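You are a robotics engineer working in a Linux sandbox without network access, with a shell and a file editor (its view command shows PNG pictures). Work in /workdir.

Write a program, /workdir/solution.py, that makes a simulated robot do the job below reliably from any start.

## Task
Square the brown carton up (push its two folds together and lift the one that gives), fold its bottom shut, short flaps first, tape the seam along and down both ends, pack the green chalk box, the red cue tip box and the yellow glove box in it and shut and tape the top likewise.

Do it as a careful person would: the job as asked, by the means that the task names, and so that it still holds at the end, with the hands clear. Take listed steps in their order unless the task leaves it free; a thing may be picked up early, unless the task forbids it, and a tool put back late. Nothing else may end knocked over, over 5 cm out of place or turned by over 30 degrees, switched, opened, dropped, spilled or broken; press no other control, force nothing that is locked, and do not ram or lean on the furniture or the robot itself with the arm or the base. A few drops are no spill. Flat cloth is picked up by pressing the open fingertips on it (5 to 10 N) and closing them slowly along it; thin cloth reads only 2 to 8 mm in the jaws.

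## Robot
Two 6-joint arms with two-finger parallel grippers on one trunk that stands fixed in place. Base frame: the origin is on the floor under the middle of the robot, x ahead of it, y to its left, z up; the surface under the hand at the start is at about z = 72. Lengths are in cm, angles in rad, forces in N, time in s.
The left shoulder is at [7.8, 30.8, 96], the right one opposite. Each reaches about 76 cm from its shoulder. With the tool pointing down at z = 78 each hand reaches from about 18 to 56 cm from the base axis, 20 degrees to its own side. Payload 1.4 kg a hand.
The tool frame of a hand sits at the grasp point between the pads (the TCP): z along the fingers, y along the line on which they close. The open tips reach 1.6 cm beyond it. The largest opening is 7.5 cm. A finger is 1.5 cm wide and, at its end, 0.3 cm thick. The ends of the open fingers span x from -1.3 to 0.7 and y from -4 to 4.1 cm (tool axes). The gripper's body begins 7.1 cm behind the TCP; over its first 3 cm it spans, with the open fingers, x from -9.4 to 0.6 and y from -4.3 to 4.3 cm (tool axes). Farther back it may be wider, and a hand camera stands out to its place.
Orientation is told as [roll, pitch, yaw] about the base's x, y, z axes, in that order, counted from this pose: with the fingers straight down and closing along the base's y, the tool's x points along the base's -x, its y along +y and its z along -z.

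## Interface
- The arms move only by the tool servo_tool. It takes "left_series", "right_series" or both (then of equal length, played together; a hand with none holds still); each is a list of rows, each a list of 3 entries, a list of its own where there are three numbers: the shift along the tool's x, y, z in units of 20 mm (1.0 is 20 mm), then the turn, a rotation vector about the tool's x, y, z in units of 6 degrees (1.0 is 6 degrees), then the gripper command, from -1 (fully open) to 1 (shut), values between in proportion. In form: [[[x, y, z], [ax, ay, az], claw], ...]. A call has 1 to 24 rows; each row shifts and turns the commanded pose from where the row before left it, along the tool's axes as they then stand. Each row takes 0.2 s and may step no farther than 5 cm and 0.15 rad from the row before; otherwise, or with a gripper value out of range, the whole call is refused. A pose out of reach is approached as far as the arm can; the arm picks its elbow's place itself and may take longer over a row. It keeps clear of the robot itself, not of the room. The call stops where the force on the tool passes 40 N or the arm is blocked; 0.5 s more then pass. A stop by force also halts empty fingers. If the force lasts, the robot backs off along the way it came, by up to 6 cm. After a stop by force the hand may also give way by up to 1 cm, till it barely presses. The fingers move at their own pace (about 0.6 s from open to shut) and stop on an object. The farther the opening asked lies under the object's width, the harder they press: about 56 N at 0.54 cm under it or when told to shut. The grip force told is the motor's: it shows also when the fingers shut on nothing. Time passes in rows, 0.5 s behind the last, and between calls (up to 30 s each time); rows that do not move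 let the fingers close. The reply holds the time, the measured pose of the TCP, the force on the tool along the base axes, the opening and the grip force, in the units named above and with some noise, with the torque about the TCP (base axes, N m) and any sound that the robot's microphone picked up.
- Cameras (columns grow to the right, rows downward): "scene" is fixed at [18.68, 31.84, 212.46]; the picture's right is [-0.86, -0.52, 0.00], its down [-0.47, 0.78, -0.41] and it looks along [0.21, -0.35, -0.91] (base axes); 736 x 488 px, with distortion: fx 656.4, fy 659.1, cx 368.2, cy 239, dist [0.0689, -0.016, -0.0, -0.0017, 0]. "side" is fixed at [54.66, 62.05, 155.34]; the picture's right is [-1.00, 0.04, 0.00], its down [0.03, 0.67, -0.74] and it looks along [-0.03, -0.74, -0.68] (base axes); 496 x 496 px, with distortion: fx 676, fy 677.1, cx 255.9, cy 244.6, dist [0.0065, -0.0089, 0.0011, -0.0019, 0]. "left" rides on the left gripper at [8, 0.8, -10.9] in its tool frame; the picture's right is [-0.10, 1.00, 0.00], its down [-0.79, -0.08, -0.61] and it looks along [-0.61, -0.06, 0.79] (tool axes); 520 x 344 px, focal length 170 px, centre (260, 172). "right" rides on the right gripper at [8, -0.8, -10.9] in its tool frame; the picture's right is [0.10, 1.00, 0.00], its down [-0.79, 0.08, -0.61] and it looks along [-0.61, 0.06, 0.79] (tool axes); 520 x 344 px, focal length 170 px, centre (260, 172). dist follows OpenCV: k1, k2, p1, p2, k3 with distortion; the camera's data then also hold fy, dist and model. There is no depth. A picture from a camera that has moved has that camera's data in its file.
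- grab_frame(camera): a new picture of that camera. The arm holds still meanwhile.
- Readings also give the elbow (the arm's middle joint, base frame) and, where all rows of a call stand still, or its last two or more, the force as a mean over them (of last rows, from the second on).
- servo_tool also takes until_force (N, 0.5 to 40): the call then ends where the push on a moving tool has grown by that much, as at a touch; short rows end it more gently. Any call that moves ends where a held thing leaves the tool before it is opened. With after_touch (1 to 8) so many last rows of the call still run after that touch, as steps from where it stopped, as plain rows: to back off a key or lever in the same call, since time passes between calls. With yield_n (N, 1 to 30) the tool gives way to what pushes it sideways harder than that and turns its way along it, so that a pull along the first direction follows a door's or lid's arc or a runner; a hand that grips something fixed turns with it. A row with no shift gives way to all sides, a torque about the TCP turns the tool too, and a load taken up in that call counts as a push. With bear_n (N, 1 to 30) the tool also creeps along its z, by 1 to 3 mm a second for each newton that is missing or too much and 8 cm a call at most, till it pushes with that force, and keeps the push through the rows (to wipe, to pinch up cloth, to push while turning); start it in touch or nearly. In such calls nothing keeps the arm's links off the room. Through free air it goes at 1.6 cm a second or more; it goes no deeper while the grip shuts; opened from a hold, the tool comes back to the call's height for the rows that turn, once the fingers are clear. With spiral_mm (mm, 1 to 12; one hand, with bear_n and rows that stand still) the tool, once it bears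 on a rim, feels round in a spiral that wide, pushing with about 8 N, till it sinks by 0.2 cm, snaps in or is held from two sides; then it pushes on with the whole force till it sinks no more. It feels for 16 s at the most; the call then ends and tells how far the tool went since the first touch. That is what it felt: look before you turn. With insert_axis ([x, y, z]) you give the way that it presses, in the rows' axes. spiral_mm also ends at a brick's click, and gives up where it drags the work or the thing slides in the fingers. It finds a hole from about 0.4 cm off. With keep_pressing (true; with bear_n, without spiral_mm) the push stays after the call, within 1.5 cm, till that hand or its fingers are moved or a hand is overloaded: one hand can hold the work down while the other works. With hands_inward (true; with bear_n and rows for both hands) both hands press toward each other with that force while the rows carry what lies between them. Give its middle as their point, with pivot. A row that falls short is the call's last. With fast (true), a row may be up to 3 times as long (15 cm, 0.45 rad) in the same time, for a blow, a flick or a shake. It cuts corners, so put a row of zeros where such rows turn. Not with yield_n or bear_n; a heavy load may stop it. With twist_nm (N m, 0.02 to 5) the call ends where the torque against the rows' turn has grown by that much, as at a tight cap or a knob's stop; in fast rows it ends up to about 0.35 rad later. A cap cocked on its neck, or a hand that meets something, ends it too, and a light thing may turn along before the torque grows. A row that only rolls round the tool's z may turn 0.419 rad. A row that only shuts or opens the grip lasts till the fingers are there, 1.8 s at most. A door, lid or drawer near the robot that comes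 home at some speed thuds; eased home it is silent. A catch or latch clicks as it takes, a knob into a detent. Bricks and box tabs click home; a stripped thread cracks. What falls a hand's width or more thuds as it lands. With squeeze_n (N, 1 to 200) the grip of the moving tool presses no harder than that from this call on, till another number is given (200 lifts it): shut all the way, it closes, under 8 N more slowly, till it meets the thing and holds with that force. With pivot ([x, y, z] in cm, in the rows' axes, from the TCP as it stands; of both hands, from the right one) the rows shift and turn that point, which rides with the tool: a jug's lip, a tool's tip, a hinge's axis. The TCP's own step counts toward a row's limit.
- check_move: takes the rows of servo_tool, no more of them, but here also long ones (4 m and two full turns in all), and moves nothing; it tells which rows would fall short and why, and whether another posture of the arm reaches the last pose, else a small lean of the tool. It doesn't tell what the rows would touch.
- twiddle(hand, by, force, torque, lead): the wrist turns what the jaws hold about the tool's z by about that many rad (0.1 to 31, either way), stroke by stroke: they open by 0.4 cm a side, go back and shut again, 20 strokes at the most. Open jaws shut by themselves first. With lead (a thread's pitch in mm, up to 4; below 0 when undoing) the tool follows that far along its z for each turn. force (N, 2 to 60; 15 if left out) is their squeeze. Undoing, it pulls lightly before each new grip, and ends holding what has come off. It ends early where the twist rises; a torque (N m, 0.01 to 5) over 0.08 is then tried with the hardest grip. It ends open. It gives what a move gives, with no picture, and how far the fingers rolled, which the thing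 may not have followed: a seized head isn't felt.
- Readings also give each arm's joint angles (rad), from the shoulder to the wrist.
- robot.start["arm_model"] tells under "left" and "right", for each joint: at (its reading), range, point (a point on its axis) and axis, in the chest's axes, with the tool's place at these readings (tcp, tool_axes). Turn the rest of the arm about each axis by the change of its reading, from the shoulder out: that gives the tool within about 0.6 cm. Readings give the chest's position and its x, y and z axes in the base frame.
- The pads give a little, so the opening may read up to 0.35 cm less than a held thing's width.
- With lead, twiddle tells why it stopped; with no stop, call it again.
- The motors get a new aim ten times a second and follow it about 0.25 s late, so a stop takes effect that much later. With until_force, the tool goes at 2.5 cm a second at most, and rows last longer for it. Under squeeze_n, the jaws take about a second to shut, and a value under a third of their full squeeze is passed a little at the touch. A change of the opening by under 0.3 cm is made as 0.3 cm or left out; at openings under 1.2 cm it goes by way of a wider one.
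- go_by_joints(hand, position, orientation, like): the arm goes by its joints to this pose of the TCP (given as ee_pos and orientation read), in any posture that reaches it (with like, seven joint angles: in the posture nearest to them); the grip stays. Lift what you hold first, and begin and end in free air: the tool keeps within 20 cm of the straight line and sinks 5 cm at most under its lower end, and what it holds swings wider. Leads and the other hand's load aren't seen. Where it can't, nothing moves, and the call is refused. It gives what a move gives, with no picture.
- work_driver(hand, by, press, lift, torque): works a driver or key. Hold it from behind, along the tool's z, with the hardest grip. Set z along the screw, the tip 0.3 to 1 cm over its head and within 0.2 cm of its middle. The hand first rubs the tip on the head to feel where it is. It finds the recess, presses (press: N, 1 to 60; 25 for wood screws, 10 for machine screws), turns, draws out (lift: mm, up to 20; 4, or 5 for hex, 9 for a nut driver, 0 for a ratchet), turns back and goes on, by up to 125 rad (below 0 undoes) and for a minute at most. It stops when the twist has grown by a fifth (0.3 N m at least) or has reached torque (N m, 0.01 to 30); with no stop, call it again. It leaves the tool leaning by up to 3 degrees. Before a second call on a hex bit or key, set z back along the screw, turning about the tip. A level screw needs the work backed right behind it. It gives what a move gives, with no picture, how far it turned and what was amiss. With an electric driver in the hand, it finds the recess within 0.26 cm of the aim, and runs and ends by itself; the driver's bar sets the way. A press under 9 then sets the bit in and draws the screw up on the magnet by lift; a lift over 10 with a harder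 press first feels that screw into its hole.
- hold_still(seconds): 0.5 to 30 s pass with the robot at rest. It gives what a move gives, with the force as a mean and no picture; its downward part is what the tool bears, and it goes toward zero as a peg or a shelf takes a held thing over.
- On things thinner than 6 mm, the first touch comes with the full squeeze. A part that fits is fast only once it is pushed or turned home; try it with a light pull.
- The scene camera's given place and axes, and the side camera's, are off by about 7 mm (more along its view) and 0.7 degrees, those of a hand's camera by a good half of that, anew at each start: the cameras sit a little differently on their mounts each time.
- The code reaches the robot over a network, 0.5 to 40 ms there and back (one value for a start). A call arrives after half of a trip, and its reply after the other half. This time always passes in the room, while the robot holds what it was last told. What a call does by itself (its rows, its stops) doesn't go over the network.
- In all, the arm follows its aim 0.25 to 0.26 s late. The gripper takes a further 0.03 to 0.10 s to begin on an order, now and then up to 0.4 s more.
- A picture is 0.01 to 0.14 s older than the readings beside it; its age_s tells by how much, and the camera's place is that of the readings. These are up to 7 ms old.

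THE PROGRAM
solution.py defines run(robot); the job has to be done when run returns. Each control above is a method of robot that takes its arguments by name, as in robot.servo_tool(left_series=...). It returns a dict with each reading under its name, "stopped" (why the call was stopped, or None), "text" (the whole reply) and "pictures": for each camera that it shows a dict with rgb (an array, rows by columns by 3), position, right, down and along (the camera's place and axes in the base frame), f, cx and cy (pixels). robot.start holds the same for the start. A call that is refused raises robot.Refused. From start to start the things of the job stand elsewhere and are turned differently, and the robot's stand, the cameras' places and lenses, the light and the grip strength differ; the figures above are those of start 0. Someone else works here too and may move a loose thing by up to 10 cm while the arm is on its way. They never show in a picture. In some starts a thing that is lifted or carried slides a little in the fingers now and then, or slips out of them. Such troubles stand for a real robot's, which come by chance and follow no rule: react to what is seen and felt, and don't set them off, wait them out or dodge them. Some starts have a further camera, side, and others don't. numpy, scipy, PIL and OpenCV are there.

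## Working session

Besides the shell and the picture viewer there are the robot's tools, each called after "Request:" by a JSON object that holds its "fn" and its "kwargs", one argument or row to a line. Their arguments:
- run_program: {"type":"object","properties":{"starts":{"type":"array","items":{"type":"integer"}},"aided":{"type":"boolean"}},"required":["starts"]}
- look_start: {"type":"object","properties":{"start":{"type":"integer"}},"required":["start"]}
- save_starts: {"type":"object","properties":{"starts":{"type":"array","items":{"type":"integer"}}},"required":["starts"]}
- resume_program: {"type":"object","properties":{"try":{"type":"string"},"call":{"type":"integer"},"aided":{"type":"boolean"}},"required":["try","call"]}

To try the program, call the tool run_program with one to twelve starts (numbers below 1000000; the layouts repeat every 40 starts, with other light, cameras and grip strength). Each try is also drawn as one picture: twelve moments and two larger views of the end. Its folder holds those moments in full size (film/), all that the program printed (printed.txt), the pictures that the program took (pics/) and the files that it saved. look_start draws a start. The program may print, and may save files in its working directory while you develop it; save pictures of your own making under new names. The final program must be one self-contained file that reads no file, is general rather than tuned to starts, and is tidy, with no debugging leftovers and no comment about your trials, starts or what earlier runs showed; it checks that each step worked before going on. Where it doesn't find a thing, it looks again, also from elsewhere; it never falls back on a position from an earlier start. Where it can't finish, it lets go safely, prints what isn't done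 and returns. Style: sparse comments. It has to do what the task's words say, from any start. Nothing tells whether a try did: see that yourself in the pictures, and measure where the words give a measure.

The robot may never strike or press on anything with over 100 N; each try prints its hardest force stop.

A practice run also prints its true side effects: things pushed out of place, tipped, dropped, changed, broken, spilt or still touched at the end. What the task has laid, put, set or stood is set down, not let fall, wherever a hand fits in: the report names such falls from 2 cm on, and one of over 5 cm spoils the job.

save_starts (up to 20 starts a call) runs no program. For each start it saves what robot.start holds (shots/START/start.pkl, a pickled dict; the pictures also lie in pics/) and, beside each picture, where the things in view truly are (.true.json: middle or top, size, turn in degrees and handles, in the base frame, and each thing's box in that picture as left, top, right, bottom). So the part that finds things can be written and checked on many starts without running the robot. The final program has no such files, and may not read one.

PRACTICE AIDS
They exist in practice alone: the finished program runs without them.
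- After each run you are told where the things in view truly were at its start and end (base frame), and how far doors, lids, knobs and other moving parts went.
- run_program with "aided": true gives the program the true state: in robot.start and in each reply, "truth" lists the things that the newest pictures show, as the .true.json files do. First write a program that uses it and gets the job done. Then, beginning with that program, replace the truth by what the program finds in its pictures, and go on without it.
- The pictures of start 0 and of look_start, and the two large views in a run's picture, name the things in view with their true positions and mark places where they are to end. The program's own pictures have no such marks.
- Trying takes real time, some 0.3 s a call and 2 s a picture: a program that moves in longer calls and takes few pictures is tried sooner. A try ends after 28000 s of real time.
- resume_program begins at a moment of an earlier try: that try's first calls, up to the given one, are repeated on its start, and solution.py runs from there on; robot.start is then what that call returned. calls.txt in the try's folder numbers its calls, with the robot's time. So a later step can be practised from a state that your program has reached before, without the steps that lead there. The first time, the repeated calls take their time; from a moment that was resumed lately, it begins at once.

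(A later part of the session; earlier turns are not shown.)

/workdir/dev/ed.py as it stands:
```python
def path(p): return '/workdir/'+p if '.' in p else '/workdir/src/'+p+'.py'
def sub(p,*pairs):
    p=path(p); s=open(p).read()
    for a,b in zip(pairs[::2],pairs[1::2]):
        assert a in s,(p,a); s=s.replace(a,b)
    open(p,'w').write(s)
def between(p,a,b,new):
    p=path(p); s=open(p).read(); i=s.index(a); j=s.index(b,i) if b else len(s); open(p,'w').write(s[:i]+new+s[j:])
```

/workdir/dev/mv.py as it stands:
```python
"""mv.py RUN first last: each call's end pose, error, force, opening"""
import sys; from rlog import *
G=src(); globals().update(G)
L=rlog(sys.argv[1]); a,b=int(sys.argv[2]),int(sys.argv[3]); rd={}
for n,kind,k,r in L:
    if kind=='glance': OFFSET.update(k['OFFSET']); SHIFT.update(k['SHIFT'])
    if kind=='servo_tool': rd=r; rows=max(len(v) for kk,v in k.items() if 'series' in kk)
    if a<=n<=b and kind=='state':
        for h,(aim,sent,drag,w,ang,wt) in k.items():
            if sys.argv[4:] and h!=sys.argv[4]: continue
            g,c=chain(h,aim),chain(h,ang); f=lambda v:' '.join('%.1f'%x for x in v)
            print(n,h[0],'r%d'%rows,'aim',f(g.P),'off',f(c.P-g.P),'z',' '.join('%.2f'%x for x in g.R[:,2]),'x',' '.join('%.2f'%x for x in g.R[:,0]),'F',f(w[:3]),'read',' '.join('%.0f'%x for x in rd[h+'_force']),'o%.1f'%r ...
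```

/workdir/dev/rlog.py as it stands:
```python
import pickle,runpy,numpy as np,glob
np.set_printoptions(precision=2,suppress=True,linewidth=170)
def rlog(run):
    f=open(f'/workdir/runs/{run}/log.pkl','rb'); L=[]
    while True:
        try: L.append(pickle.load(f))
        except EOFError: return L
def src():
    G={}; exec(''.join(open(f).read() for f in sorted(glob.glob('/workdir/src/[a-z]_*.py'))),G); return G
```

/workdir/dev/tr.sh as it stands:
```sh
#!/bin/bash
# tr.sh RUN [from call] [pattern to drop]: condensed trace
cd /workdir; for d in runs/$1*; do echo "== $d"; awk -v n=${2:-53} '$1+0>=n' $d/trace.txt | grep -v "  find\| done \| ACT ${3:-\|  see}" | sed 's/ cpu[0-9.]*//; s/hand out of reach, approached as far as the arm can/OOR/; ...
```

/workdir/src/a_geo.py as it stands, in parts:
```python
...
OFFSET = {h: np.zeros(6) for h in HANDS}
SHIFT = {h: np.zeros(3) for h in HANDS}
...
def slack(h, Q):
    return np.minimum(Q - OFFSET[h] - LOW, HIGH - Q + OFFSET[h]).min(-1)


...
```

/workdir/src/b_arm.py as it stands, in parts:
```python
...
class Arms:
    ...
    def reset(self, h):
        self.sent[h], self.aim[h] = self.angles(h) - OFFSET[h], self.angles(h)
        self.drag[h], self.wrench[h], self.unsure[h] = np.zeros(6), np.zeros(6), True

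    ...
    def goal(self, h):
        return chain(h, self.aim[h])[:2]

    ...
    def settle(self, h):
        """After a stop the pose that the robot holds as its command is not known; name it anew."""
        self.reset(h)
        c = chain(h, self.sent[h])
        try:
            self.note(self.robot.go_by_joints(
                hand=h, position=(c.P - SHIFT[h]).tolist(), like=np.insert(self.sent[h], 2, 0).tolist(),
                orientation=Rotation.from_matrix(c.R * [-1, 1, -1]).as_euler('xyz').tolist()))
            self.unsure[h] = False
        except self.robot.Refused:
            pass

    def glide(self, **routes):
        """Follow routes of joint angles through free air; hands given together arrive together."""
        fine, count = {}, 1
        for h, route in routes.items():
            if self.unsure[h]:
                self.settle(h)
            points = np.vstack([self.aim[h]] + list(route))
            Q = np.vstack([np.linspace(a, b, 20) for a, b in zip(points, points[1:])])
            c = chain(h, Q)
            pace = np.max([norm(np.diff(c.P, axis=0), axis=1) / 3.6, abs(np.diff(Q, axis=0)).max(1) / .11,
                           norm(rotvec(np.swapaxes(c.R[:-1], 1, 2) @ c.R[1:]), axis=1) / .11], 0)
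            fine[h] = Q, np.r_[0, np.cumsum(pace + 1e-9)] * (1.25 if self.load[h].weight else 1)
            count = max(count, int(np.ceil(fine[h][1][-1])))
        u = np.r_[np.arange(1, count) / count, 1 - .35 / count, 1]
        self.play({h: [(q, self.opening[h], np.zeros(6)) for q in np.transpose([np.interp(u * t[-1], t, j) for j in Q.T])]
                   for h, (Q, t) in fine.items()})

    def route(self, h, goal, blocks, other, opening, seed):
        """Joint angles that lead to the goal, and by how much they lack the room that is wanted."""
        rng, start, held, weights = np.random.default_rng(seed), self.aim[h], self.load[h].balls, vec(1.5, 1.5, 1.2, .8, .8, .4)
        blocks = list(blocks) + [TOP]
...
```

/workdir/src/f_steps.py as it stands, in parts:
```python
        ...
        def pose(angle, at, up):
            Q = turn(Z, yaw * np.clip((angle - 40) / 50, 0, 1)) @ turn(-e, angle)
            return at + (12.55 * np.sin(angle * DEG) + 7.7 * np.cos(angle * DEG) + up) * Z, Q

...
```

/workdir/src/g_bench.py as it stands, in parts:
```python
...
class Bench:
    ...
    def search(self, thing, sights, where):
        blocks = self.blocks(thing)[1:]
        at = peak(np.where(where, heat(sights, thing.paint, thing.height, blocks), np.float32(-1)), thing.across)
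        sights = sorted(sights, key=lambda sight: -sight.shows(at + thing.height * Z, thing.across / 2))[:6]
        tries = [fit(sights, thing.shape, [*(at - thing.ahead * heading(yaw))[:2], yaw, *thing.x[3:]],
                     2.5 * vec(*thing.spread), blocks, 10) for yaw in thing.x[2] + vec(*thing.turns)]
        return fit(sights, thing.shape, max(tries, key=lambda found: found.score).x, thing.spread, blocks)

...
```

```bash
cd /workdir; dev/py dev/mv.py 103_start90 486 581 right | cut -c1-150 | head -24; dev/py dev/mv.py 103_start90 680 713 left | cut -c1-150;  dev/py dev/mv.py 103_start81 376 402 left | cut -c1-150; dev/tr.sh 103_start81 360 | cut -c1-190 | head -12
```

```text
487 r r14 aim 59.1 -6.5 93.3 off 0.1 0.1 -0.1 z 0.43 0.25 -0.87 x 0.07 -0.97 -0.25 F 0.0 0.0 0.0 read -8 -6 -2 o7.5
491 r r7 aim 62.9 -15.0 90.5 off 0.1 -0.5 -0.3 z 0.25 0.66 -0.71 x 0.11 -0.74 -0.66 F 0.0 0.0 0.0 read -12 -0 -2 o7.5
503 r r9 aim 51.2 -13.1 93.6 off -0.0 0.2 -0.1 z -0.00 0.50 -0.87 x 0.01 -0.87 -0.50 F 0.0 0.0 0.0 read 10 1 2 o7.5
508 r r22 aim 49.2 -3.3 80.2 off 1.2 0.3 -1.2 z 0.00 0.00 -1.00 x -0.98 0.19 -0.00 F 0.0 0.0 0.0 read -24 -12 -2 o7.5
513 r r23 aim 53.6 -18.9 89.2 off 0.8 0.3 0.5 z -0.01 0.71 -0.71 x -0.71 0.49 0.50 F 0.0 0.0 0.0 read 2 -0 1 o7.5
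518 r r2 aim 49.2 -3.3 80.2 off -0.3 0.3 -2.2 z 0.00 0.00 -1.00 x -0.98 0.19 -0.00 F 0.0 0.0 0.0 read -11 -6 0 o7.5
519 r r5 aim 49.2 -3.3 75.2 off 0.6 0.6 -1.6 z 0.00 0.00 -1.00 x -0.98 0.19 -0.00 F 0.0 0.0 0.0 read 0 -1 2 o7.5
520 r r7 aim 49.2 -3.3 75.2 off 0.6 0.6 -1.7 z 0.00 0.00 -1.00 x -0.98 0.19 -0.00 F 0.0 0.0 0.0 read 4 2 4 o5.5
521 r r5 aim 49.2 -3.3 81.2 off 1.3 0.9 -0.7 z 0.00 0.00 -1.00 x -0.98 0.19 -0.00 F 0.0 0.0 0.0 read -9 -6 0 o5.5
522 r r22 aim 35.2 -17.9 94.7 off 0.5 -0.1 -1.7 z 0.00 0.00 -1.00 x -0.37 -0.93 -0.00 F 0.0 0.0 0.0 read 5 5 0 o5.5
523 r r12 aim 35.2 -17.9 82.5 off 1.1 0.1 -1.7 z 0.00 0.00 -1.00 x -0.37 -0.93 -0.00 F 0.0 0.0 0.0 read 0 2 2 o5.5
524 r r5 aim 35.2 -17.9 79.5 off 1.2 0.2 -1.5 z -0.00 -0.00 -1.00 x -0.37 -0.93 0.00 F 0.0 0.0 0.0 read -0 1 5 o5.5
525 r r4 aim 35.2 -17.9 79.5 off 1.2 0.0 -1.6 z 0.00 0.00 -1.00 x -0.37 -0.93 -0.00 F 0.0 0.0 0.0 read 1 2 6 o6.4
526 r r15 aim 35.2 -17.9 94.7 off 0.8 -0.4 -1.9 z 0.00 0.00 -1.00 x -0.37 -0.93 -0.00 F 0.0 0.0 0.0 read -0 1 -4 o6.4
528 r r6 aim 26.2 -10.3 93.0 off 0.6 -0.3 -2.0 z 0.00 0.00 -1.00 x -0.37 -0.93 -0.00 F 0.0 0.0 0.0 read 1 -1 3 o4.5
532 r r2 aim 26.2 -9.6 93.0 off 0.7 -0.2 -2.0 z 0.00 0.00 -1.00 x -0.42 -0.91 -0.00 F 0.0 0.0 0.0 read -3 -6 -1 o4.5
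533 r r4 aim 26.2 -9.6 88.0 off 0.4 -0.2 -2.1 z -0.00 -0.00 -1.00 x -0.42 -0.91 0.00 F 0.0 0.0 0.0 read 1 -1 3 o4.5
534 r r7 aim 26.2 -9.6 88.0 off 0.5 -0.0 -2.3 z -0.00 -0.00 -1.00 x -0.42 -0.91 0.00 F 0.0 0.0 0.0 read -0 -2 3 o0.3
535 r r16 aim 35.0 2.9 88.0 off 0.2 -0.1 -2.0 z 0.00 0.00 -1.00 x -0.64 -0.77 -0.00 F 0.0 0.0 0.0 read -6 -9 -3 o0.3
536 r r2 aim 35.0 2.9 88.0 off 0.2 -0.1 -2.0 z 0.00 0.00 -1.00 x -0.64 -0.77 -0.00 F 0.0 0.0 0.0 read -7 -10 -3 o0.3
537 r r4 aim 35.0 2.9 88.0 off 0.2 -0.1 -1.7 z 0.00 0.00 -1.00 x -0.64 -0.77 -0.00 F 0.0 0.0 0.0 read -6 -6 -2 o3.5
538 r r5 aim 35.0 2.9 95.0 off 0.7 0.5 -1.7 z 0.00 0.00 -1.00 x -0.64 -0.77 -0.00 F 0.0 0.0 0.0 read -6 -8 -4 o3.5
540 r r11 aim 35.3 -18.5 106.3 off 0.1 -0.3 -1.8 z 0.25 0.44 -0.87 x -0.64 -0.60 -0.48 F 0.0 0.0 0.0 read 4 2 4 o7.5
544 r r7 aim 49.5 -15.2 92.1 off -0.5 -0.1 -2.7 z 0.34 0.37 -0.87 x -0.59 -0.63 -0.50 F 0.0 0.0 0.0 read -7 -3 -1 o4.0
685 l r19 aim 39.0 0.5 84.3 off 0.5 0.1 -0.8 z 0.47 -0.44 -0.77 x -0.56 0.53 -0.64 F 0.0 0.0 -16.0 read 1 -1 12 o5.0
692 l r3 aim 46.4 1.9 86.6 off 0.4 0.2 -0.6 z -0.25 -0.78 -0.57 x -0.96 0.12 0.25 F 0.0 0.0 0.0 read -11 1 1 o0.0
693 l r17 aim 46.4 1.9 84.1 off -0.0 0.3 -1.4 z -0.25 -0.78 -0.57 x -0.96 0.12 0.25 F 0.0 0.0 -20.0 read -4 -0 21 o0.0
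699 l r14 aim 46.4 1.9 87.1 off -0.3 0.4 -1.8 z -0.25 -0.78 -0.57 x -0.96 0.12 0.25 F 0.0 0.0 0.0 read 0 0 -7 o0.0
708 l r11 aim 39.4 21.2 96.2 off 0.1 0.6 -2.1 z 0.14 -0.86 -0.50 x -0.75 -0.42 0.51 F 0.0 0.0 0.0 read 7 4 -4 o7.5
713 l r11 aim 41.8 -12.3 93.3 off -0.4 0.3 -2.5 z -0.12 -0.86 -0.50 x -0.99 0.06 0.13 F 0.0 0.0 0.0 read -10 6 -2 o7.5
377 l r4 aim 66.3 -1.0 85.4 off -0.0 -0.0 0.0 z 0.38 -0.78 -0.50 x 0.77 0.56 -0.29 F 0.0 0.0 0.0 read 3 -2 1 o7.5
378 l r5 aim 64.5 2.9 90.0 off 0.1 -0.1 -0.0 z 0.38 -0.78 -0.50 x 0.77 0.56 -0.29 F 0.0 0.0 0.0 read 10 -4 -1 o7.5
381 l r4 aim 67.4 -0.4 85.9 off -0.1 0.1 -0.1 z 0.38 -0.78 -0.50 x 0.77 0.57 -0.29 F 0.0 0.0 0.0 read -12 5 2 o7.5
388 l r4 aim 67.4 -0.4 85.8 off -0.0 0.0 -0.1 z 0.39 -0.77 -0.51 x 0.76 0.57 -0.29 F 0.0 0.0 0.0 read 3 -2 0 o7.5
389 l r5 aim 65.5 3.5 90.4 off -0.1 0.1 1.4 z 0.39 -0.77 -0.51 x 0.76 0.57 -0.29 F 0.0 0.0 0.0 read 10 -4 -2 o7.5
392 l r4 aim 67.0 -0.9 85.9 off -0.2 0.2 1.0 z 0.38 -0.78 -0.50 x 0.77 0.57 -0.29 F 0.0 0.0 0.0 read -10 6 1 o7.5
402 l r2 aim 67.0 -0.6 85.9 off 0.0 0.1 1.2 z 0.38 -0.78 -0.50 x 0.77 0.57 -0.29 F 0.0 0.0 0.0 read 1 0 1 o7.5
== runs/103_start81
 366 726 STEP 8 packing the yellow box
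 371 734 plan sliding right room0.4
 375 738 plan sliding right room-6.6
 375 738 TROUBLE the arms have no room for it
 385 750 plan sliding right room0.3
 386 754 ! [('stopped', 'stopped in row 7 (right hand): the arm was blocked (hand on something outside)')]
 386 754 TROUBLE stopped in row 7 (right hand): the arm was blocked (hand on something outside)
 397 766 plan sliding right room0.3
 411 777 plan sliding right room0.1
 422 795 plan sliding right room2.7
 436 821 plan picking right room0.5
```

```bash
cd /workdir; cat > /tmp/a.py <<'E'
from rlog import *
G=src(); globals().update(G)
np.set_printoptions(precision=3,suppress=True,linewidth=200)
for run,h,ns in (('103_start90','right',(503,507,508,513,517,518,519,521,522)),('103_start90','left',(685,692,693,699,708)),('103_start81','left',(388,389,392))):
  L=rlog(run)
  for n,kind,k,r in L:
    if kind=='glance': OFFSET.update(k['OFFSET']); SHIFT.update(k['SHIFT'])
    if n in ns and kind=='state' and h in k:
        aim,sent,drag,w,ang,wt=k[h]; print(n,'sent',sent,'read-sent',ang-OFFSET[h]-sent,'slack %.3f'%slack(h,sent+OFFSET[h]))
E
dev/py /tmp/a.py | cut -c1-600; sed -n 1,140p src/a_geo.py
```

```text
503 sent [ 0.274  0.664  1.068  1.191  1.07  -1.259] read-sent [-0.003  0.031 -0.012 -0.025 -0.018 -0.008] slack 0.345
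508 sent [0.497 1.318 0.453 1.326 1.574 0.716] read-sent [ 0.004  0.005 -0.008 -0.066 -0.012 -0.025] slack 0.210
513 sent [-0.074  1.009  0.89   1.24   0.756  0.691] read-sent [ 0.011  0.031 -0.028 -0.053 -0.    -0.028] slack 0.296
518 sent [0.511 1.32  0.482 1.328 1.574 0.711] read-sent [-0.003 -0.008  0.033 -0.078 -0.031 -0.03 ] slack 0.208
519 sent [0.511 1.348 0.625 1.12  1.574 0.711] read-sent [-0.003  0.01  -0.035 -0.029 -0.022 -0.022] slack 0.416
521 sent [0.511 1.325 0.378 1.384 1.573 0.711] read-sent [-0.003 -0.063  0.126 -0.157 -0.014 -0.025] slack 0.152
522 sent [ 0.487  0.204  1.693  1.172  1.575 -0.714] read-sent [-0.     0.021  0.066 -0.121 -0.015 -0.009] slack 0.364
685 sent [0.698 0.478 2.146 0.182 1.52  0.041] read-sent [ 0.004 -0.077 -0.071 -0.22  -0.005 -0.015] slack 0.908
692 sent [0.288 1.198 0.769 1.215 0.551 0.384] read-sent [ 0.005 -0.011 -0.005 -0.021  0.039 -0.017] slack 0.321
693 sent [0.288 1.344 0.886 1.024 0.839 0.315] read-sent [ 0.002 -0.119 -0.053  0.081 -0.268  0.057] slack 0.512
699 sent [0.288 1.129 0.759 1.23  0.551 0.384] read-sent [ 0.009  0.051  0.039 -0.029  0.065 -0.012] slack 0.306
708 sent [-0.231  0.411  1.803  1.005  0.467  0.593] read-sent [ 0.008  0.046 -0.014 -0.008  0.104 -0.029] slack 0.432
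388 sent [ 0.387  1.113  1.029  0.11   1.003 -1.634] read-sent [-0.007 -0.031  0.025 -0.019 -0.017 -0.015] slack 0.425
389 sent [ 0.318  0.837  1.275  0.139  0.926 -1.707] read-sent [ 0.003  0.006 -0.004 -0.02   0.008  0.009] slack 0.352
392 sent [ 0.396  1.1    1.062  0.04   1.003 -1.634] read-sent [-0.01  -0.063  0.046  0.025 -0.024 -0.021] slack 0.425
"""Square up a flat carton, tape its bottom, pack three boxes in it and tape its top."""
import copy
import itertools
import re
from collections import namedtuple
from contextlib import suppress
from functools import partial

import cv2
import numpy as np
from numpy.linalg import norm
from scipy.optimize import minimize
from scipy.sparse import coo_matrix
from scipy.sparse.csgraph import connected_components, dijkstra
from scipy.spatial.transform import Rotation

DEG = np.pi / 180
X, Y, Z = np.eye(3)
TABLE = 72.0
HANDS = ('left', 'right')
OTHER = {'left': 'right', 'right': 'left'}


class Trouble(Exception):
    """A step has not worked."""


class NoWay(Trouble):
    """No free way leads a hand to its goal."""


# ---------------------------------------------------------------- geometry

def vec(*values):
    return np.array(values, float)


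def unit(v):
    return v / norm(v, axis=-1, keepdims=True)


def wrap(angle, period=360):
    return (angle + period / 2) % period - period / 2


def heading(degrees):
    return tilted(X, Y, degrees)


def bearing(v):
    return np.arctan2(v[..., 1], v[..., 0]) / DEG


def spin(axis, angle):
    i, j = (axis + 1) % 3, (axis + 2) % 3
    M = np.zeros(np.shape(angle) + (3, 3))
    M[..., axis, axis] = 1
    M[..., i, i] = M[..., j, j] = np.cos(angle)
    M[..., j, i] = np.sin(angle)
    M[..., i, j] = -np.sin(angle)
    return M


def turn(axis, degrees):
    return Rotation.from_rotvec(axis * np.asarray(degrees)[..., None] * DEG).as_matrix()


def apply(R, v):
    return (R @ v[..., None])[..., 0]


def tilted(start, toward, degrees):
    angle = np.asarray(degrees)[..., None] * DEG
    return np.cos(angle) * start + np.sin(angle) * toward


def combinations(*choices):
    return [column.ravel() for column in np.meshgrid(*choices, indexing='ij')]


def rotvec(R):
    return Rotation.from_matrix(R).as_rotvec()


def frame(z, x=None, y=None):
    z = unit(z)
    y = unit(np.cross(z, np.cross(y, z) if x is None else x))
    return np.stack(np.broadcast_arrays(np.cross(y, z), y, z), -1)


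def cone(axis, leans, rolls=16):
    """Tool orientations whose z leans from the axis by the given angles, in all directions and rolls."""
    base, found = frame(axis, x=vec(1, .01, .02)), []
    for lean in leans:
        for way in np.linspace(0, 360, max(1, round(24 * np.sin(lean * DEG))), endpoint=False):
            found.append(base @ turn(heading(way), lean) @ spin(2, np.arange(rolls) * 2 * np.pi / rolls))
    return np.concatenate(found)


def tacky(R, face=Z):
    """Those orientations in which a fingertip bears on a face with its pad; leaning onto one of its edges, it slides."""
    return R[abs(R[..., 0] @ face) < -.62 * R[..., 2] @ face]


def near(R, most):
    """Orientations within so many degrees of R, and what share of that each is off."""
    grid = np.transpose(combinations(*[np.linspace(-1, 1, 9)] * 3))
    grid = grid[norm(grid, axis=1) <= 1]
    return R @ turn(grid, most), norm(grid, axis=1)


def place(P, R, points):
    return P[..., None, :] + points @ np.swapaxes(R, -1, -2)


def block(middle, a, b, c):
    """A box given by its middle and three half edges."""
    return np.array([middle, a, b, c], float)


def grown(b, margin):
    return np.vstack([b[0], b[1:] + margin * unit(b[1:])])


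SIGNS = np.array([[1, i, j, k] for i in (-1, 1) for j in (-1, 1) for k in (-1, 1)], float)


def distance(points, blocks):
    """From each point to the nearest block; below zero inside one."""
    flat = points.reshape(-1, 3).T.astype(np.float32)
    best = np.full(flat.shape[1], 99, np.float32)
    for b in np.asarray(blocks, np.float32):
        half = norm(b[1:], axis=1, keepdims=True)
        d = abs(b[1:] / half @ (flat - b[0][:, None])) - half
        best = np.minimum(best, np.sqrt((np.maximum(d, 0) ** 2).sum(0)) + np.minimum(d.max(0), 0))
    return best.reshape(points.shape[:-1])


def intrusion(points, blocks, margin=1):
    """How much a set of points reaches into the blocks and a margin round them."""
```

```bash
cd /workdir; cat > /tmp/e.py <<'E'
from ed import *
sub('b_arm','''        """After a stop the pose that the robot holds as its command is not known; name it anew."""
        self.reset(h)
''','''        """Name the commanded pose anew: it is lost at a stop, and drifts when rows fall short by too little to be told."""
        if self.unsure[h]:
            self.reset(h)
''','''                   for h, (Q, t) in fine.items()})
''','''                   for h, (Q, t) in fine.items()})
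        for h in routes:
            if norm(self.pose(h)[0] - self.goal(h)[0]) > .75:
                self.settle(h)
''')
E
dev/py /tmp/e.py; sed -n '/^def bend/,/^def taping/p' src/f_steps.py; dev/tr.sh 103_start89 150 | grep -v heard | cut -c1-170 | head -60
```

```text
def bend(arms, h, d, at, first=0, backed=True):
    """Push a flap in along its arc, as hard as its crease asks for; the other hand bears against that."""
    force = 4
    for angle in np.linspace(first, 90, 2 + int(85 - first) // 15)[1:]:
        way, face, along = at(angle), tilted(d, Z, angle), tilted(Z, -d, angle)
        push = -face if way.force is None else way.force
        for _ in range(4):
            arms.move(step=.7, **{h: way._replace(force=force * push), OTHER[h]: Way(force=-force * backed * (push @ d) * d)})
            off, before = arms.pose(h)[0] - arms.goal(h)[0], force
            behind = 5.5 * np.arctan2(-off @ push, 5.5 + off @ along)
            force = np.clip(force + .8 * behind / arms.give(h, unit(push)) / (push @ push), 1, 12)
            if behind < .8 or force < before + 1:
                break
        if behind > (1 if angle > 70 else 1.8) or norm(off) > 3.5:
            raise Trouble('a flap does not go down')


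def over_end(carton, k, R, aside, angle, opening=7.5, gap=.2):
    """The TCP for the inner finger to push short flap k; past 90 degrees the jaws straddle the end wall."""
    d, crease = carton.side(k)
    y = R[..., 1] * np.sign(R[..., 1] @ d)[..., None]
    aside = np.cross(d, Z) * np.asarray(aside)[..., None]
    if angle > 90:
        return tcp(crease + (.4 + gap) * d - 3.5 * Z + aside - y * opening / 2 + y * Z * opening, R)
    point = carton.on_flap(k, angle, np.interp(angle, [0, 90], [6, 5.3]), gap + .4)[0]
    return tcp(point + aside + y * (opening / 2 + .3 * np.cos(angle * DEG)), R)


def folding_shorts(carton, blocks):
    """Each hand folds a short flap in, and then both clamp them far past flat, so that they stay down.

    The right hand steadies the carton for the first flap, and that flap, held between the walls, keeps it square."""
    options, found, end = {}, {}, {'left': 0, 'right': 1}
    walls, steady = blocks + carton.blocks()[6:8], carton.x[5] < 12
    for h, k in end.items():
        d = carton.side(k)[0]
        side, lean, flip, aside = combinations(np.arange(-40, 41, 5), (0, 8, 16), (1, -1), range(-3, 4))
        square = turn(d, side) @ frame(-Z, y=flip[:, None] * d)
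        R = turn(np.cross(Z, d), lean) @ square
        pinch = tcp(carton.on_flap(k, 0, 4.5, .2)[0], square)
        stages = [Stage(over_end(carton, k, R, aside, *at), R, walls, 7.5)
                  for at in ((0, 7.5, 2.5), (45, 7.5, 1), (90, 7.5, .5), (150, 2.6, 0))]
        if h == 'right':
            stages += [Stage(pinch - back * square[..., 2], square, walls, 4) for back in (0, 5)]
        options[h], found[h] = rate(h, stages, (lean + 12 * abs(aside)) / 50 + abs(side) / 80), (R, aside, square, pinch)
    *picks, spare = pair(options['left'], options['right'], [(0, 5), (2, 4), (3, 4), (3, 0), (3, 2), (3, 3), (2, 2)])
    found = {h: [column[i] for column in found[h]] for h, i in zip(HANDS, picks)}
    square, pinch = found['right'][2:]

    def at(h, angle, opening=7.5, gap=.2, up=0):
        R, aside = found[h][:2]
        return Way(over_end(carton, end[h], R, aside, angle, opening, gap) + up * Z, R, opening)

    def push(arms, h, backed):
        arms.move(step=1.2, **{h: at(h, 0, gap=.8)})
        carton.x[4 + end[h]] = 30
        bend(arms, h, carton.side(end[h])[0], lambda angle: at(h, angle), 0, backed)
        arms.move(step=.6, **{h: [at(h, 110, 7.5, 1.8, 1.5)._replace(force=-5 * Z), at(h, 110, 6.2, .2, 1.2)]})
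        if (arms.pose(h)[0] - arms.goal(h)[0])[2] > 1.5:
            raise Trouble('the fingers do not get over an end wall')

    def act(arms):
        if steady:
            arms.move(step=1.2, right=Way(pinch))
            arms.grip('right', 0, 30)
        push(arms, 'left', steady)
        if steady:
            arms.grip('right', 4)
            wait = at('right', 0, gap=2.5)
            arms.move(right=[Way(pinch - 5 * square[:, 2]), wait._replace(p=wait.p - 3 * wait.R[:, 2]), wait])
        push(arms, 'right', True)
        arms.move(step=.6, **{h: at(h, 125, 5.6, .2)._replace(force=-3 * Z) for h in HANDS})
        arms.move(rows=6, **{h: at(h, 150, 2.6, 0)._replace(force=0 * Z) for h in HANDS})
        arms.wait(6)
        arms.move(rows=4, **{h: at(h, 125, 6, 1) for h in HANDS})
        arms.move(step=1, **{h: [at(h, 90), at(h, 90, up=4)] for h in HANDS})
        return carton.but([92, 92], 4)

    return Plan(spare, {'left': at('left', 0, gap=2.5), 'right': Way(pinch - 5 * square[:, 2], square, 4) if steady
                        else at('right', 0, gap=2.5)}, act)


def folding_long(carton, k, blocks):
    """One hand folds a long flap down and holds it there; the other one backs the opposite wall.

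    The finger leans over the flap's edge and so bears down on it, since a level push would tip the carton."""
    h, (d, _), rest = HANDS[k - 2], carton.side(k), np.clip(carton.x[4 + k], -20, 60)
    R, S = cone(-Z, (0, 10, 20, 30, 40, 50)), cone(-Z, (15, 30, 45, 60, 75))
    wall = carton.side(k ^ 1)[1] - .4 * d - 1.5 * Z

    def at(R, back, angle, gap=.2):
        R = turn(np.cross(Z, d), back * np.clip((angle - 15) / 75, 0, 1)) @ R
        (point, face), along = carton.on_flap(k, angle, 5.3, gap), tilted(Z, -d, angle)
        less, out, more = (jut(R, face, along, span)[..., None] for span in (1, 2.2, 2.8))
        return Way(tcp(point + out * face, R), R, 0, -face - (more - less) / 1.8 * along)

    i, back = combinations(range(len(R)), (0, 20, 40))
    R, slope = R[i], -at(R, 0, 0).force[i, 2]
    push = rate(h, [Stage(*at(R, back, a, gap)[:2], blocks + carton.but(a, 4 + k).blocks())
                    for a, gap in ((rest, 3.5), (rest, 1.2), (60, 1.2), (90, 1.2))],
                R[:, 2, 2] + 1 + back / 80 + 10 * np.maximum(abs(slope - .85) - .25, 0))
    backs = rate(OTHER[h], [Stage(tcp(wall - gap * d, S, d), S, blocks + carton.blocks()) for gap in (3.5, 1)], (S[:, 2, 2] + 1) / 2)
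    i, j, spare = pair(push, backs, [(0, 0), (1, 1), (2, 1), (3, 1)])
    hand, S = partial(at, R[i], back[i]), S[j]
    stop = tcp(wall, S, d)

    def act(arms):
        arms.move(step=1.2, **{h: Way(hand(rest, .8).p), OTHER[h]: Way(stop)})
        carton.x[4 + k] = max(rest, 20)
        try:
            bend(arms, h, d, hand, rest)
        except Trouble:
            if carton.x[4 + (k ^ 1)] < 30:
                carton.x[4:6] = 75
            raise
        arms.wait(6)
        arms.move(step=1, **{h: [hand(a, gap)._replace(force=0 * Z) for a, gap in ((75, .2), (60, .2), (45, .2), (30, .2), (25, 2.5))]})
        arms.move(**{OTHER[h]: Way(stop - 3 * d)})
        return carton.but(50, 4 + k)

    return Plan(spare, {h: hand(rest, 3.5), OTHER[h]: Way(stop - 3.5 * d, S, 0)}, act)


# In the gun's axes: its weight's centre, balls round it, and the pose of the hand that holds it.
BALANCE = vec(-2.5, -1.2, 2)
GUN_BALLS = vec([10.4, -5.9, 2.9, 3.1], [6.2, -2.8, 2.9, 4], [-17.7, -2.6, 2.9, 2], [-12.7, -2.6, 2.9, 2],
                *(np.r_[2.9 * Z + 2.9 * heading(a), 3.6] for a in range(0, 360, 60)))
HOLD = vec(-9, -2.6, 2.3), frame(tilted(-Z, X, 20), x=X)


def gun_load(hold):
    p, R = hold
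    return Load(4.6, (BALANCE - p) @ R, np.c_[(GUN_BALLS[:, :3] - p) @ R, GUN_BALLS[:, 3]])


def taping(carton, blocks, hold=HOLD):
== runs/103_start89
 156 301 TROUBLE the folds do not give
 167 316 plan sliding right room2.9
 181 344 plan dragging left right room3.0
 196 371 plan squaring left right room1.6
 198 379 ! [('right OOR', "row 14 (row 14: the robot's body; short by 0.4 cm and 0.0 rad)")]
 221 418 plan overfolding left right room1.9
 237 458 STEP 2 standing it up
 237 458 plan standing_up left room1.7
 253 491 hyp Standing [39.0 -6.0 136.3 -3.4 -0.0 0.0 -0.0 -0.0] f0.92/2.3 s1572
 253 491 hyp Lying [36.0 -7.8 -134.5 94.6] f0.54/2.9 s1220
 253 491 STEP 3 folding its bottom shut
 253 491 plan folding_shorts left right room2.9
 280 537 ! [('stopped', 'stopped in row 7 (left hand): the held thing left the tool')]
 283 541 ! [('stopped', 'stopped in row 5 (right hand): the held thing left the tool')]
 294 558 plan folding_long left right room2.6
 317 596 plan folding_long right left room2.8
 340 635 STEP 4 taping its bottom
 345 643 plan nudging right room2.8
 358 663 plan taking right room3.0
 367 678 plan taping left right room0.5
 400 760 STEP 5 turning it over
 400 760 plan rolling left right room3.0
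 418 795 hyp Toppled [32.2 0.7 138.9] f0.83/3.0 s1383
 418 795 hyp Standing [33.2 0.1 137.1 8.8 92.0 92.0 90.0 90.0] f0.66/2.9 s1165
 418 795 hyp Standing [32.6 0.7 138.1 12.0 0.0 0.0 0.0 -0.0] f0.69/2.9 s1246
 418 795 plan rolling left right room3.0
 437 828 hyp Standing [38.6 -5.1 139.5 1.6 0.0 0.0 0.0 -0.0] f0.86/3.0 s1488
 437 828 hyp Toppled [37.9 -4.1 138.0] f0.66/2.7 s1045
 437 828 STEP 6 packing the green box
 442 835 plan picking left room0.4
 456 868 STEP 7 packing the red box
 461 878 plan picking left room0.3
 477 918 STEP 8 packing the yellow box
 483 928 plan sliding right room0.7
 498 955 plan picking right room0.5
 514 996 STEP 9 folding its top shut
 514 996 plan folding_shorts left right room3.0
 520 1007 plan folding_shorts left right room3.0
 531 1022 TROUBLE a flap does not go down
 541 1035 plan folding_shorts left right room3.0
 555 1054 TROUBLE a flap does not go down
 565 1066 plan folding_shorts left right room3.0
 580 1092 TROUBLE a flap does not go down
 590 1106 plan folding_shorts left right room3.0
 603 1127 TROUBLE a flap does not go down
 613 1140 plan shifting right room3.0
 622 1150 plan shifting right room3.0
 639 1171 plan folding_shorts left right room2.9
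 667 1217 ! [('stopped', 'stopped in row 6 (left hand): the held thing left the tool')]
 678 1235 plan folding_long left right room2.7
 700 1272 plan folding_long right left room2.7
 723 1312 STEP 10 taping its top
 728 1320 plan taking right room3.0
 737 1339 plan taping left right room0.6
 770 1419 STEP 11 putting the tape gun back
 776 1429 plan nudging right room3.0
 789 1449 STEP 12 drawing the hands back
 792 1460 END
```

```bash
cd /workdir; dev/py dev/mv.py 103_start89 521 531 | cut -c1-150; dev/tr.sh 103_start89 498 '\|XX' | grep -v heard | cut -c1-190 | head -24; ls runs/103_start89 | head -50 | tr '\n' ' '
```

```text
521 l r2 aim 24.5 7.8 88.1 off -0.1 0.1 0.1 z -0.09 -0.48 -0.87 x 0.68 0.61 -0.41 F 0.0 0.0 0.0 read 4 -2 0 o7.5
522 r r2 aim 44.4 -14.3 92.3 off 0.1 -0.2 0.0 z 0.28 0.32 -0.91 x -0.59 -0.68 -0.42 F 0.0 0.0 0.0 read 7 0 0 o4.0
523 r r5 aim 45.8 -12.7 87.8 off -0.2 -0.3 0.0 z 0.28 0.32 -0.91 x -0.59 -0.68 -0.42 F 0.0 0.0 0.0 read 2 -2 2 o4.0
524 r r7 aim 45.8 -12.7 87.8 off -0.1 -0.2 -0.1 z 0.28 0.32 -0.91 x -0.59 -0.68 -0.42 F 0.0 0.0 0.0 read 2 -1 4 o0.3
525 l r2 aim 25.7 6.7 88.1 off -0.2 -0.0 -0.0 z -0.09 -0.48 -0.87 x 0.68 0.61 -0.41 F 0.0 0.0 0.0 read -4 3 -2 o7.5
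526 l r4 aim 27.4 5.3 88.0 off -0.2 0.1 0.1 z -0.09 -0.48 -0.87 x 0.68 0.61 -0.41 F 2.9 -2.5 -1.0 read -10 7 2 o7.4
526 r r4 aim 45.8 -12.7 87.8 off -0.1 -0.2 -0.2 z 0.28 0.32 -0.91 x -0.59 -0.68 -0.42 F -2.9 2.5 0.0 read 3 -3 3 o0.3
527 l r3 aim 28.5 4.3 87.4 off -1.2 0.9 -0.3 z -0.09 -0.48 -0.87 x 0.68 0.61 -0.41 F 2.9 -2.5 -2.2 read -10 8 4 o7.4
527 r r3 aim 45.8 -12.7 87.8 off 0.1 -0.2 -0.2 z 0.28 0.32 -0.91 x -0.59 -0.68 -0.42 F -2.9 2.5 0.0 read 3 -4 4 o0.3
528 l r3 aim 28.5 4.3 87.4 off -1.1 0.9 -0.4 z -0.09 -0.48 -0.87 x 0.68 0.61 -0.41 F 5.1 -4.4 -3.9 read -11 8 6 o7.4
528 r r3 aim 45.8 -12.7 87.8 off 0.1 -0.2 -0.2 z 0.28 0.32 -0.91 x -0.59 -0.68 -0.42 F -5.1 4.4 0.0 read 4 -7 3 o0.3
529 l r2 aim 28.5 4.3 87.4 off -1.1 0.8 -0.3 z -0.09 -0.48 -0.87 x 0.68 0.61 -0.41 F 7.0 -6.1 -5.3 read -14 12 6 o7.4
529 r r2 aim 45.8 -12.7 87.8 off -0.0 -0.2 -0.2 z 0.28 0.32 -0.91 x -0.59 -0.68 -0.42 F -7.0 6.1 0.0 read 6 -7 3 o0.3
530 l r1 aim 28.5 4.3 87.4 off -1.1 0.8 -0.3 z -0.09 -0.48 -0.87 x 0.68 0.61 -0.41 F 7.9 -6.8 -6.0 read -16 13 7 o7.4
530 r r1 aim 45.8 -12.7 87.8 off -0.1 -0.1 -0.2 z 0.28 0.32 -0.91 x -0.59 -0.68 -0.42 F -7.9 6.8 0.0 read 6 -9 2 o0.3
531 l r3 aim 29.4 3.5 86.6 off -1.6 1.4 0.1 z -0.09 -0.48 -0.87 x 0.68 0.61 -0.41 F 6.4 -5.6 -8.5 read -18 15 15 o7.4
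531 r r3 aim 45.8 -12.7 87.8 off 0.2 -0.6 -0.2 z 0.28 0.32 -0.91 x -0.59 -0.68 -0.42 F -6.4 5.6 0.0 read 5 -8 0 o0.3
== runs/103_start89
 498 955 see yellow box off1.3 [54.0 -16.5 91.1] err [-0.0 0.4 0.1] z1.7 tilt0 f0.74/2.3
 498 955 plan picking right room0.5
 505 971 see yellow box off0.4 [53.9 -16.2 91.6] err [-0.1 0.7 0.6] z1.7 tilt0 f0.67/0.8
 514 996 STEP 9 folding its top shut
 514 996 plan folding_shorts left right room3.0
 520 1007 see carton off0.9 [37.8 -4.8 139.1 2.1 0.0 0.0 0.0 -0.0] err [-0.2 0.4 1.1 -0.2 1.5 -1.3 -1.0 -2.9] z5.2 tilt90 f0.81/2.2
 520 1007 plan folding_shorts left right room3.0
 531 1022 TROUBLE a flap does not go down
 541 1035 see carton off2.0 [39.1 -5.4 136.4 1.7 30.0 0.0 0.0 -0.0] err [-0.0 0.5 0.4 -0.4 28.5 -1.3 -1.0 -2.9] z5.2 tilt90 f0.70/2.9 f0.70/2.9
 541 1035 plan folding_shorts left right room3.0
 546 1041 see carton off0.4 [38.9 -5.4 137.2 1.4 30.0 0.0 0.0 -0.0] err [-0.2 0.5 1.2 -0.8 28.5 -1.3 -1.0 -2.9] z5.2 tilt90 f0.82/2.1
 555 1054 TROUBLE a flap does not go down
 565 1066 see carton off2.4 [40.4 -6.1 133.6 1.9 30.0 0.1 0.0 -0.0] err [0.0 0.5 0.6 -0.3 28.5 -1.2 -1.0 -2.9] z5.2 tilt90 f0.68/2.9 f0.69/2.9
 565 1066 plan folding_shorts left right room3.0
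 571 1079 see carton off0.3 [40.2 -6.0 133.9 0.2 30.0 0.1 0.0 -0.1] err [-0.2 0.6 0.9 -2.1 28.5 -1.2 -1.0 -3.0] z5.2 tilt90 f0.81/2.4
 580 1092 TROUBLE a flap does not go down
 590 1106 see carton off2.0 [41.4 -6.5 131.0 2.2 30.0 0.1 -0.0 -0.1] err [0.0 0.4 -0.0 0.1 28.5 -1.2 -1.0 -3.0] z5.2 tilt90 f0.65/2.9 f0.65/2.9
 590 1106 plan folding_shorts left right room3.0
 595 1114 see carton off0.4 [41.2 -6.4 131.6 0.8 30.0 0.1 -0.0 -0.1] err [-0.2 0.6 0.6 -1.4 28.5 -1.2 -1.0 -3.0] z5.2 tilt90 f0.82/2.4
 603 1127 TROUBLE a flap does not go down
 613 1140 see carton off2.3 [42.6 -6.9 128.4 2.3 30.0 0.1 0.0 -0.1] err [0.0 0.5 0.4 -0.4 28.5 -1.2 -1.0 -3.0] z5.2 tilt90 f0.65/2.9 f0.65/2.9
 613 1140 plan shifting right room3.0
 617 1146 see carton None [42.6 -6.9 128.4 2.3 30.0 0.1 0.0 -0.1] err [0.0 0.5 0.4 -0.4 28.5 -1.2 -1.0 -3.0] z5.2 tilt90 f0.34/2.5
calls.txt ck0000.pkl ck0054.pkl ck0086.pkl ck0114.pkl ck0141.pkl ck0167.pkl ck0196.pkl ck0221.pkl ck0237.pkl ck0253.pkl ck0294.pkl ck0317.pkl ck0340.pkl ck0345.pkl ck0400.pkl ck0418.pkl ck0437.pkl ck0442.pkl ck0456.pkl ck0461.pkl ck0477.pkl ck0483.pkl ck0498.pkl ck0514.pkl ck0541.pkl ck0565.pkl ck0590.pkl ck0613.pkl ck0678.pkl ck0700.pkl ck0723.pkl ck0770.pkl ck0776.pkl ck0789.pkl ck0792.pkl film film.png log.pkl pics printed.txt solution.py trace.txt 
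```

```bash
cd /workdir; cat dev/an.py | head -60; dev/tr.sh 103_start89 613 '\|XX' | grep -v heard | cut -c1-190 | head -14
```

```text
import sys,os,pickle,glob,re; sys.path.insert(0,'/workdir/dev')
os.environ['OMP_NUM_THREADS']=os.environ['OPENBLAS_NUM_THREADS']='1'
from rlog import src,rlog
import numpy as np
GG=src(); globals().update(GG)
np.set_printoptions(precision=2,suppress=True,linewidth=190)
class Loader(pickle.Unpickler):
    def persistent_load(s,k): return None if k=='robot' else GG[k]
def ck(run,n):
    f=[f for f in sorted(glob.glob(f'/workdir/runs/{run}/ck*.pkl')) if int(f[-8:-4])<=n][-1]
    d=Loader(open(f,'rb')).load(); OFFSET.update(d['OFFSET']); SHIFT.update(d['SHIFT']); return d
def calls(run): return {e[0]:e for e in rlog(run) if e[1] not in('view','glance','state')}
def q(r,h): return np.delete(r[h+'_joint angles'],2)
def views(run,L=None):
    out={}
    for e in L or rlog(run):
        if e[1]=='view': v=View.__new__(View); v.__dict__.update(e[2]); v.rgb=cv2.imdecode(v.rgb,1); out[e[0]]=v
    return out
def moves(run,a,b,hands=HANDS,frame_=None):
    """tip positions after calls a..b in a frame (origin, axes)"""
    ck(run,a); C=calls(run); o,A=frame_ or (0*Z,np.eye(3))
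    for n in range(a,b+1):
        if n in C and 'left_joint angles' in C[n][3]:
            r=C[n][3]; s=''
            for h in hands: c=chain(h,q(r,h)+OFFSET[h]); s+=' %s tip%s F%s w%.1f'%(h[0],(c.P+c.R@TIP-o)@A,np.round(vec(*r[h+'_force'])@A),r[h+'_opening'])
            print(n,'%.0f'%r['t'],s)
    for h in hands: print(h,'z',c.R[:,2]@A if h==hands[-1] else chain(h,q(r,h)+OFFSET[h]).R[:,2]@A,'x',chain(h,q(r,h)+OFFSET[h]).R[:,0]@A)
def glances(run): return {e[0]:e[2] for e in rlog(run) if e[1]=='glance'}
def flatframe(run,n):
    f=glances(run)[n]['T']['brown carton']; return vec(*f['centre'][:2],72),spin(2,f['yaw']*DEG)
def survey(run):
    """bench and sights of the tour"""
    d=ck(run,max(n for n in [int(f[-8:-4]) for f in glob.glob(f'/workdir/runs/{run}/ck*.pkl')] if n<60)); b=d['job'].bench; V=list(views(run).values())[:23]
    for v in V: v.C,v.A=v.told; OFFSET0={h:OFFSET[h].copy() for h in HANDS}
    S={h:SHIFT[h].copy() for h in HANDS}
    for v in V:
        if v.camera in HANDS:
            h=v.camera; at,axes=b.eyes.mount[h]; C,A=v.told; v.told=C,A
        v.C,v.A=b.eyes.locate(v,b.eyes.fix[v.camera])
    return d,b,[Sight(v,b.white[v.camera]) for v in V]
def draw(v,shape,x,col=(0,255,0),im=None,k=1):
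    im=cv2.resize(v.rgb[...,::-1],None,fx=k,fy=k,interpolation=cv2.INTER_CUBIC) if im is None else im
    for paint,pol in shape(vec(*x)[None]).items(): cv2.polylines(im,np.int32((v.project(pol[0])+.5)*k*16-8),True,col,1,cv2.LINE_AA,4)
    return im
def crop(im,v,p,r,k=1,size=300):
    c=(v.project(p)+.5)*k; r=r*v.f[0]/norm(p-v.C)*k; M=np.float32([[size/2/r,0,size/2-c[0]*size/2/r],[0,size/2/r,size/2-c[1]*size/2/r]]); return cv2.warpAffine(im,M,(size,size),flags=cv2.INTER_CUBIC)
def sheet(ims,cols,name='a'):
    ims=list(ims)+[0*ims[0]]*(-len(ims)%cols); cv2.imwrite(f'/workdir/v/{name}.jpg',np.vstack([np.hstack(ims[i:i+cols]) for i in range(0,len(ims),cols)]))
def gun_x(T): g=T['red tape gun']; return vec(*(vec(*g['centre'])+spin(2,g['yaw']*DEG)@[3.75,.85,0])[:2],g['yaw'])
def acts(run,name):
    out=[]
    for l in open(f'/workdir/runs/{run}/trace.txt'):
        if ' ACT '+name in l: out.append([int(l.split()[0])])
        elif out and len(out[-1])==1 and (' done ' in l or 'TROUBLE' in l): out[-1]+=[int(l.split()[0]),l.strip()[11:50]]
    return out
def why(h,stages,cost=0,top=1):
    """per-stage margins of the best candidate"""
    o=RATE(h,stages,cost,top); n=max(len(s.P) if s.P.ndim>1 else 1 for s in stages); i=o.index[0]; out=[]
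    for s in stages:
        P,R=np.broadcast_to(s.P,(n,3))[i],np.broadcast_to(s.R,(n,3,3))[i]; Q,m=joints(h,P,R); c=chain(h,Q); L=Q+spring(h,c,s.force)
== runs/103_start89
 613 1140 see carton off2.3 [42.6 -6.9 128.4 2.3 30.0 0.1 0.0 -0.1] err [0.0 0.5 0.4 -0.4 28.5 -1.2 -1.0 -3.0] z5.2 tilt90 f0.65/2.9 f0.65/2.9
 613 1140 plan shifting right room3.0
 617 1146 see carton None [42.6 -6.9 128.4 2.3 30.0 0.1 0.0 -0.1] err [0.0 0.5 0.4 -0.4 28.5 -1.2 -1.0 -3.0] z5.2 tilt90 f0.34/2.5
 622 1150 see carton off0.2 [42.5 -6.9 128.9 1.7 30.0 0.2 0.0 -0.1] err [-0.1 0.5 0.9 -1.0 28.5 -1.1 -1.0 -3.0] z5.2 tilt90 f0.62/2.9 f0.62/2.9
 622 1150 plan shifting right room3.0
 634 1168 see carton None [38.2 -6.1 140.0 1.7 30.0 0.2 0.0 -0.1] err [-0.5 0.5 2.0 -0.6 28.5 -1.1 -1.0 -0.7] z5.2 tilt90 f0.55/2.9 f0.55/2.9
 639 1171 see carton off0.7 [38.5 -6.2 138.1 2.5 30.0 0.2 0.0 -0.1] err [-0.2 0.4 0.1 0.2 28.5 -1.1 -1.0 -0.7] z5.2 tilt90 f0.56/2.9 f0.56/2.9
 639 1171 plan folding_shorts left right room2.9
 645 1184 see carton off0.2 [38.5 -6.2 138.8 1.5 30.0 0.2 0.0 -0.1] err [-0.2 0.4 0.8 -0.8 28.5 -1.1 -1.0 -0.7] z5.2 tilt90 f0.81/2.1
 667 1217 ! [('stopped', 'stopped in row 6 (left hand): the held thing left the tool')]
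 678 1235 see carton off1.2 [38.9 -5.9 136.0 1.8 92.0 92.0 0.0 -0.1] err [0.0 0.4 1.0 -0.6 -1.7 3.7 -0.7 -0.9] z5.2 tilt90 f0.80/2.8
 678 1235 plan folding_long left right room2.7
 683 1245 see carton off0.2 [38.8 -5.9 136.2 2.6 92.0 92.0 0.0 -0.1] err [-0.1 0.4 1.2 0.2 -1.7 3.7 -0.7 -0.9] z5.2 tilt90 f0.92/1.6
```

```bash
cd /workdir; cat > /tmp/a.py <<'E'
import glob,re
for f in sorted(glob.glob('/workdir/runs/103_*/trace.txt')+glob.glob('/workdir/runs/09[4-9]_*/trace.txt')):
    out=[];last=None
    for l in open(f):
        m=re.search(r'see carton \S+ \[(.*?)\] err \[(.*?)\]',l)
        if m:
            x=[float(a) for a in m[1].split()]; e=[float(a) for a in m[2].split()]
            if len(x)==8: last=[round(a-b) if b==b else '?' for a,b in zip(x[3:],e[3:])]
        m=re.search(r'ACT (\w+)',l)
        if m and m[1] in('folding_shorts','shifting','picking') and last and (last[1]=='?' or last[1]<40):
            s='%s%s'%(m[1][0],''.join('%s,'%a for a in last))
            if not out or out[-1]!=s: out.append(s)
        if 'does not go down' in l: out.append('FAIL')
    print(f[14:25],' '.join(out))
E
dev/py /tmp/a.py | cut -c1-260
```

```text
094_start41 s-70,0,0,0,?,
094_start45 f-4,-1,0,0,0, s2,1,1,1,2, p2,-2,1,1,2, s2,-2,1,1,2, p2,-1,1,1,2, s3,-1,1,1,2, s2,2,1,1,2, s3,2,1,1,2, s2,1,1,1,2, s3,0,1,1,2, s2,0,1,1,2, s2,-1,1,1,2, f2,-1,1,1,2,
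094_start46 f-2,0,0,0,0, p-2,0,0,43,?,
094_start47 f-5,0,1,0,0, s-73,1,0,?,1, s90,1,0,?,1, p90,1,0,?,1,
094_start50 s-165,0,0,2,?,
094_start57 s-2,1,1,0,-1, f-5,1,1,0,-1, s2,0,0,1,2, p3,-1,0,1,1, s3,-2,0,1,1, f2,-1,0,2,1,
094_start63 f-3,0,0,0,0, p3,0,1,2,1, s3,0,1,2,1, p3,-1,1,1,1, f3,-1,1,1,1,
094_start68 
095_start46 
096_start46 
097_start46 
098_start46 
099_start45 
103_start80 s-5,-2,0,0,0, s-8,-1,0,0,0, s-6,-1,0,0,0, s-7,-1,0,0,0,
103_start81 f-2,-1,0,-1,0, p3,1,0,1,1, f2,0,0,1,1,
103_start82 s-6,1,0,0,1, f-4,1,0,1,1, FAIL p2,0,0,1,1, s3,8,0,1,1, p3,6,0,1,1, s3,6,0,1,1, s2,6,0,1,1, s2,6,0,1,0, s2,5,0,1,0, s3,5,0,1,0, s2,5,0,1,0, s3,5,0,1,0, f2,5,0,1,0,
103_start83 s-5,-1,0,0,0, f-2,-1,0,1,0, p2,0,1,1,3, s2,0,1,1,3, f3,-2,1,1,3,
103_start89 f-4,-1,0,0,0, p2,0,1,1,3, f2,-2,1,1,3, FAIL f2,2,1,1,3, FAIL f2,2,1,1,3, FAIL f2,2,1,1,3, FAIL s3,2,1,1,3, f2,2,1,1,1,
103_start90 s-2,2,0,0,0, s-5,2,0,1,0, s-6,2,0,0,0, s-6,1,0,0,0, f-4,1,0,0,0, s2,1,0,1,1, p3,1,0,1,0, s2,-2,0,0,0, f2,-1,0,0,0,
103_start91 f-4,-2,0,0,0, p-2,1,0,1,1, s-2,0,?,0,1, s-87,1,1,1,?, p-89,1,1,1,?,
103_start92 s-1,-1,0,0,0, s-2,-1,0,1,0, s-6,-1,0,1,0, s-7,-1,0,1,0, f-5,-1,0,1,0, p2,0,0,1,1, s2,-1,0,1,1, p2,-1,0,1,1, f2,-1,1,-2,1,
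```

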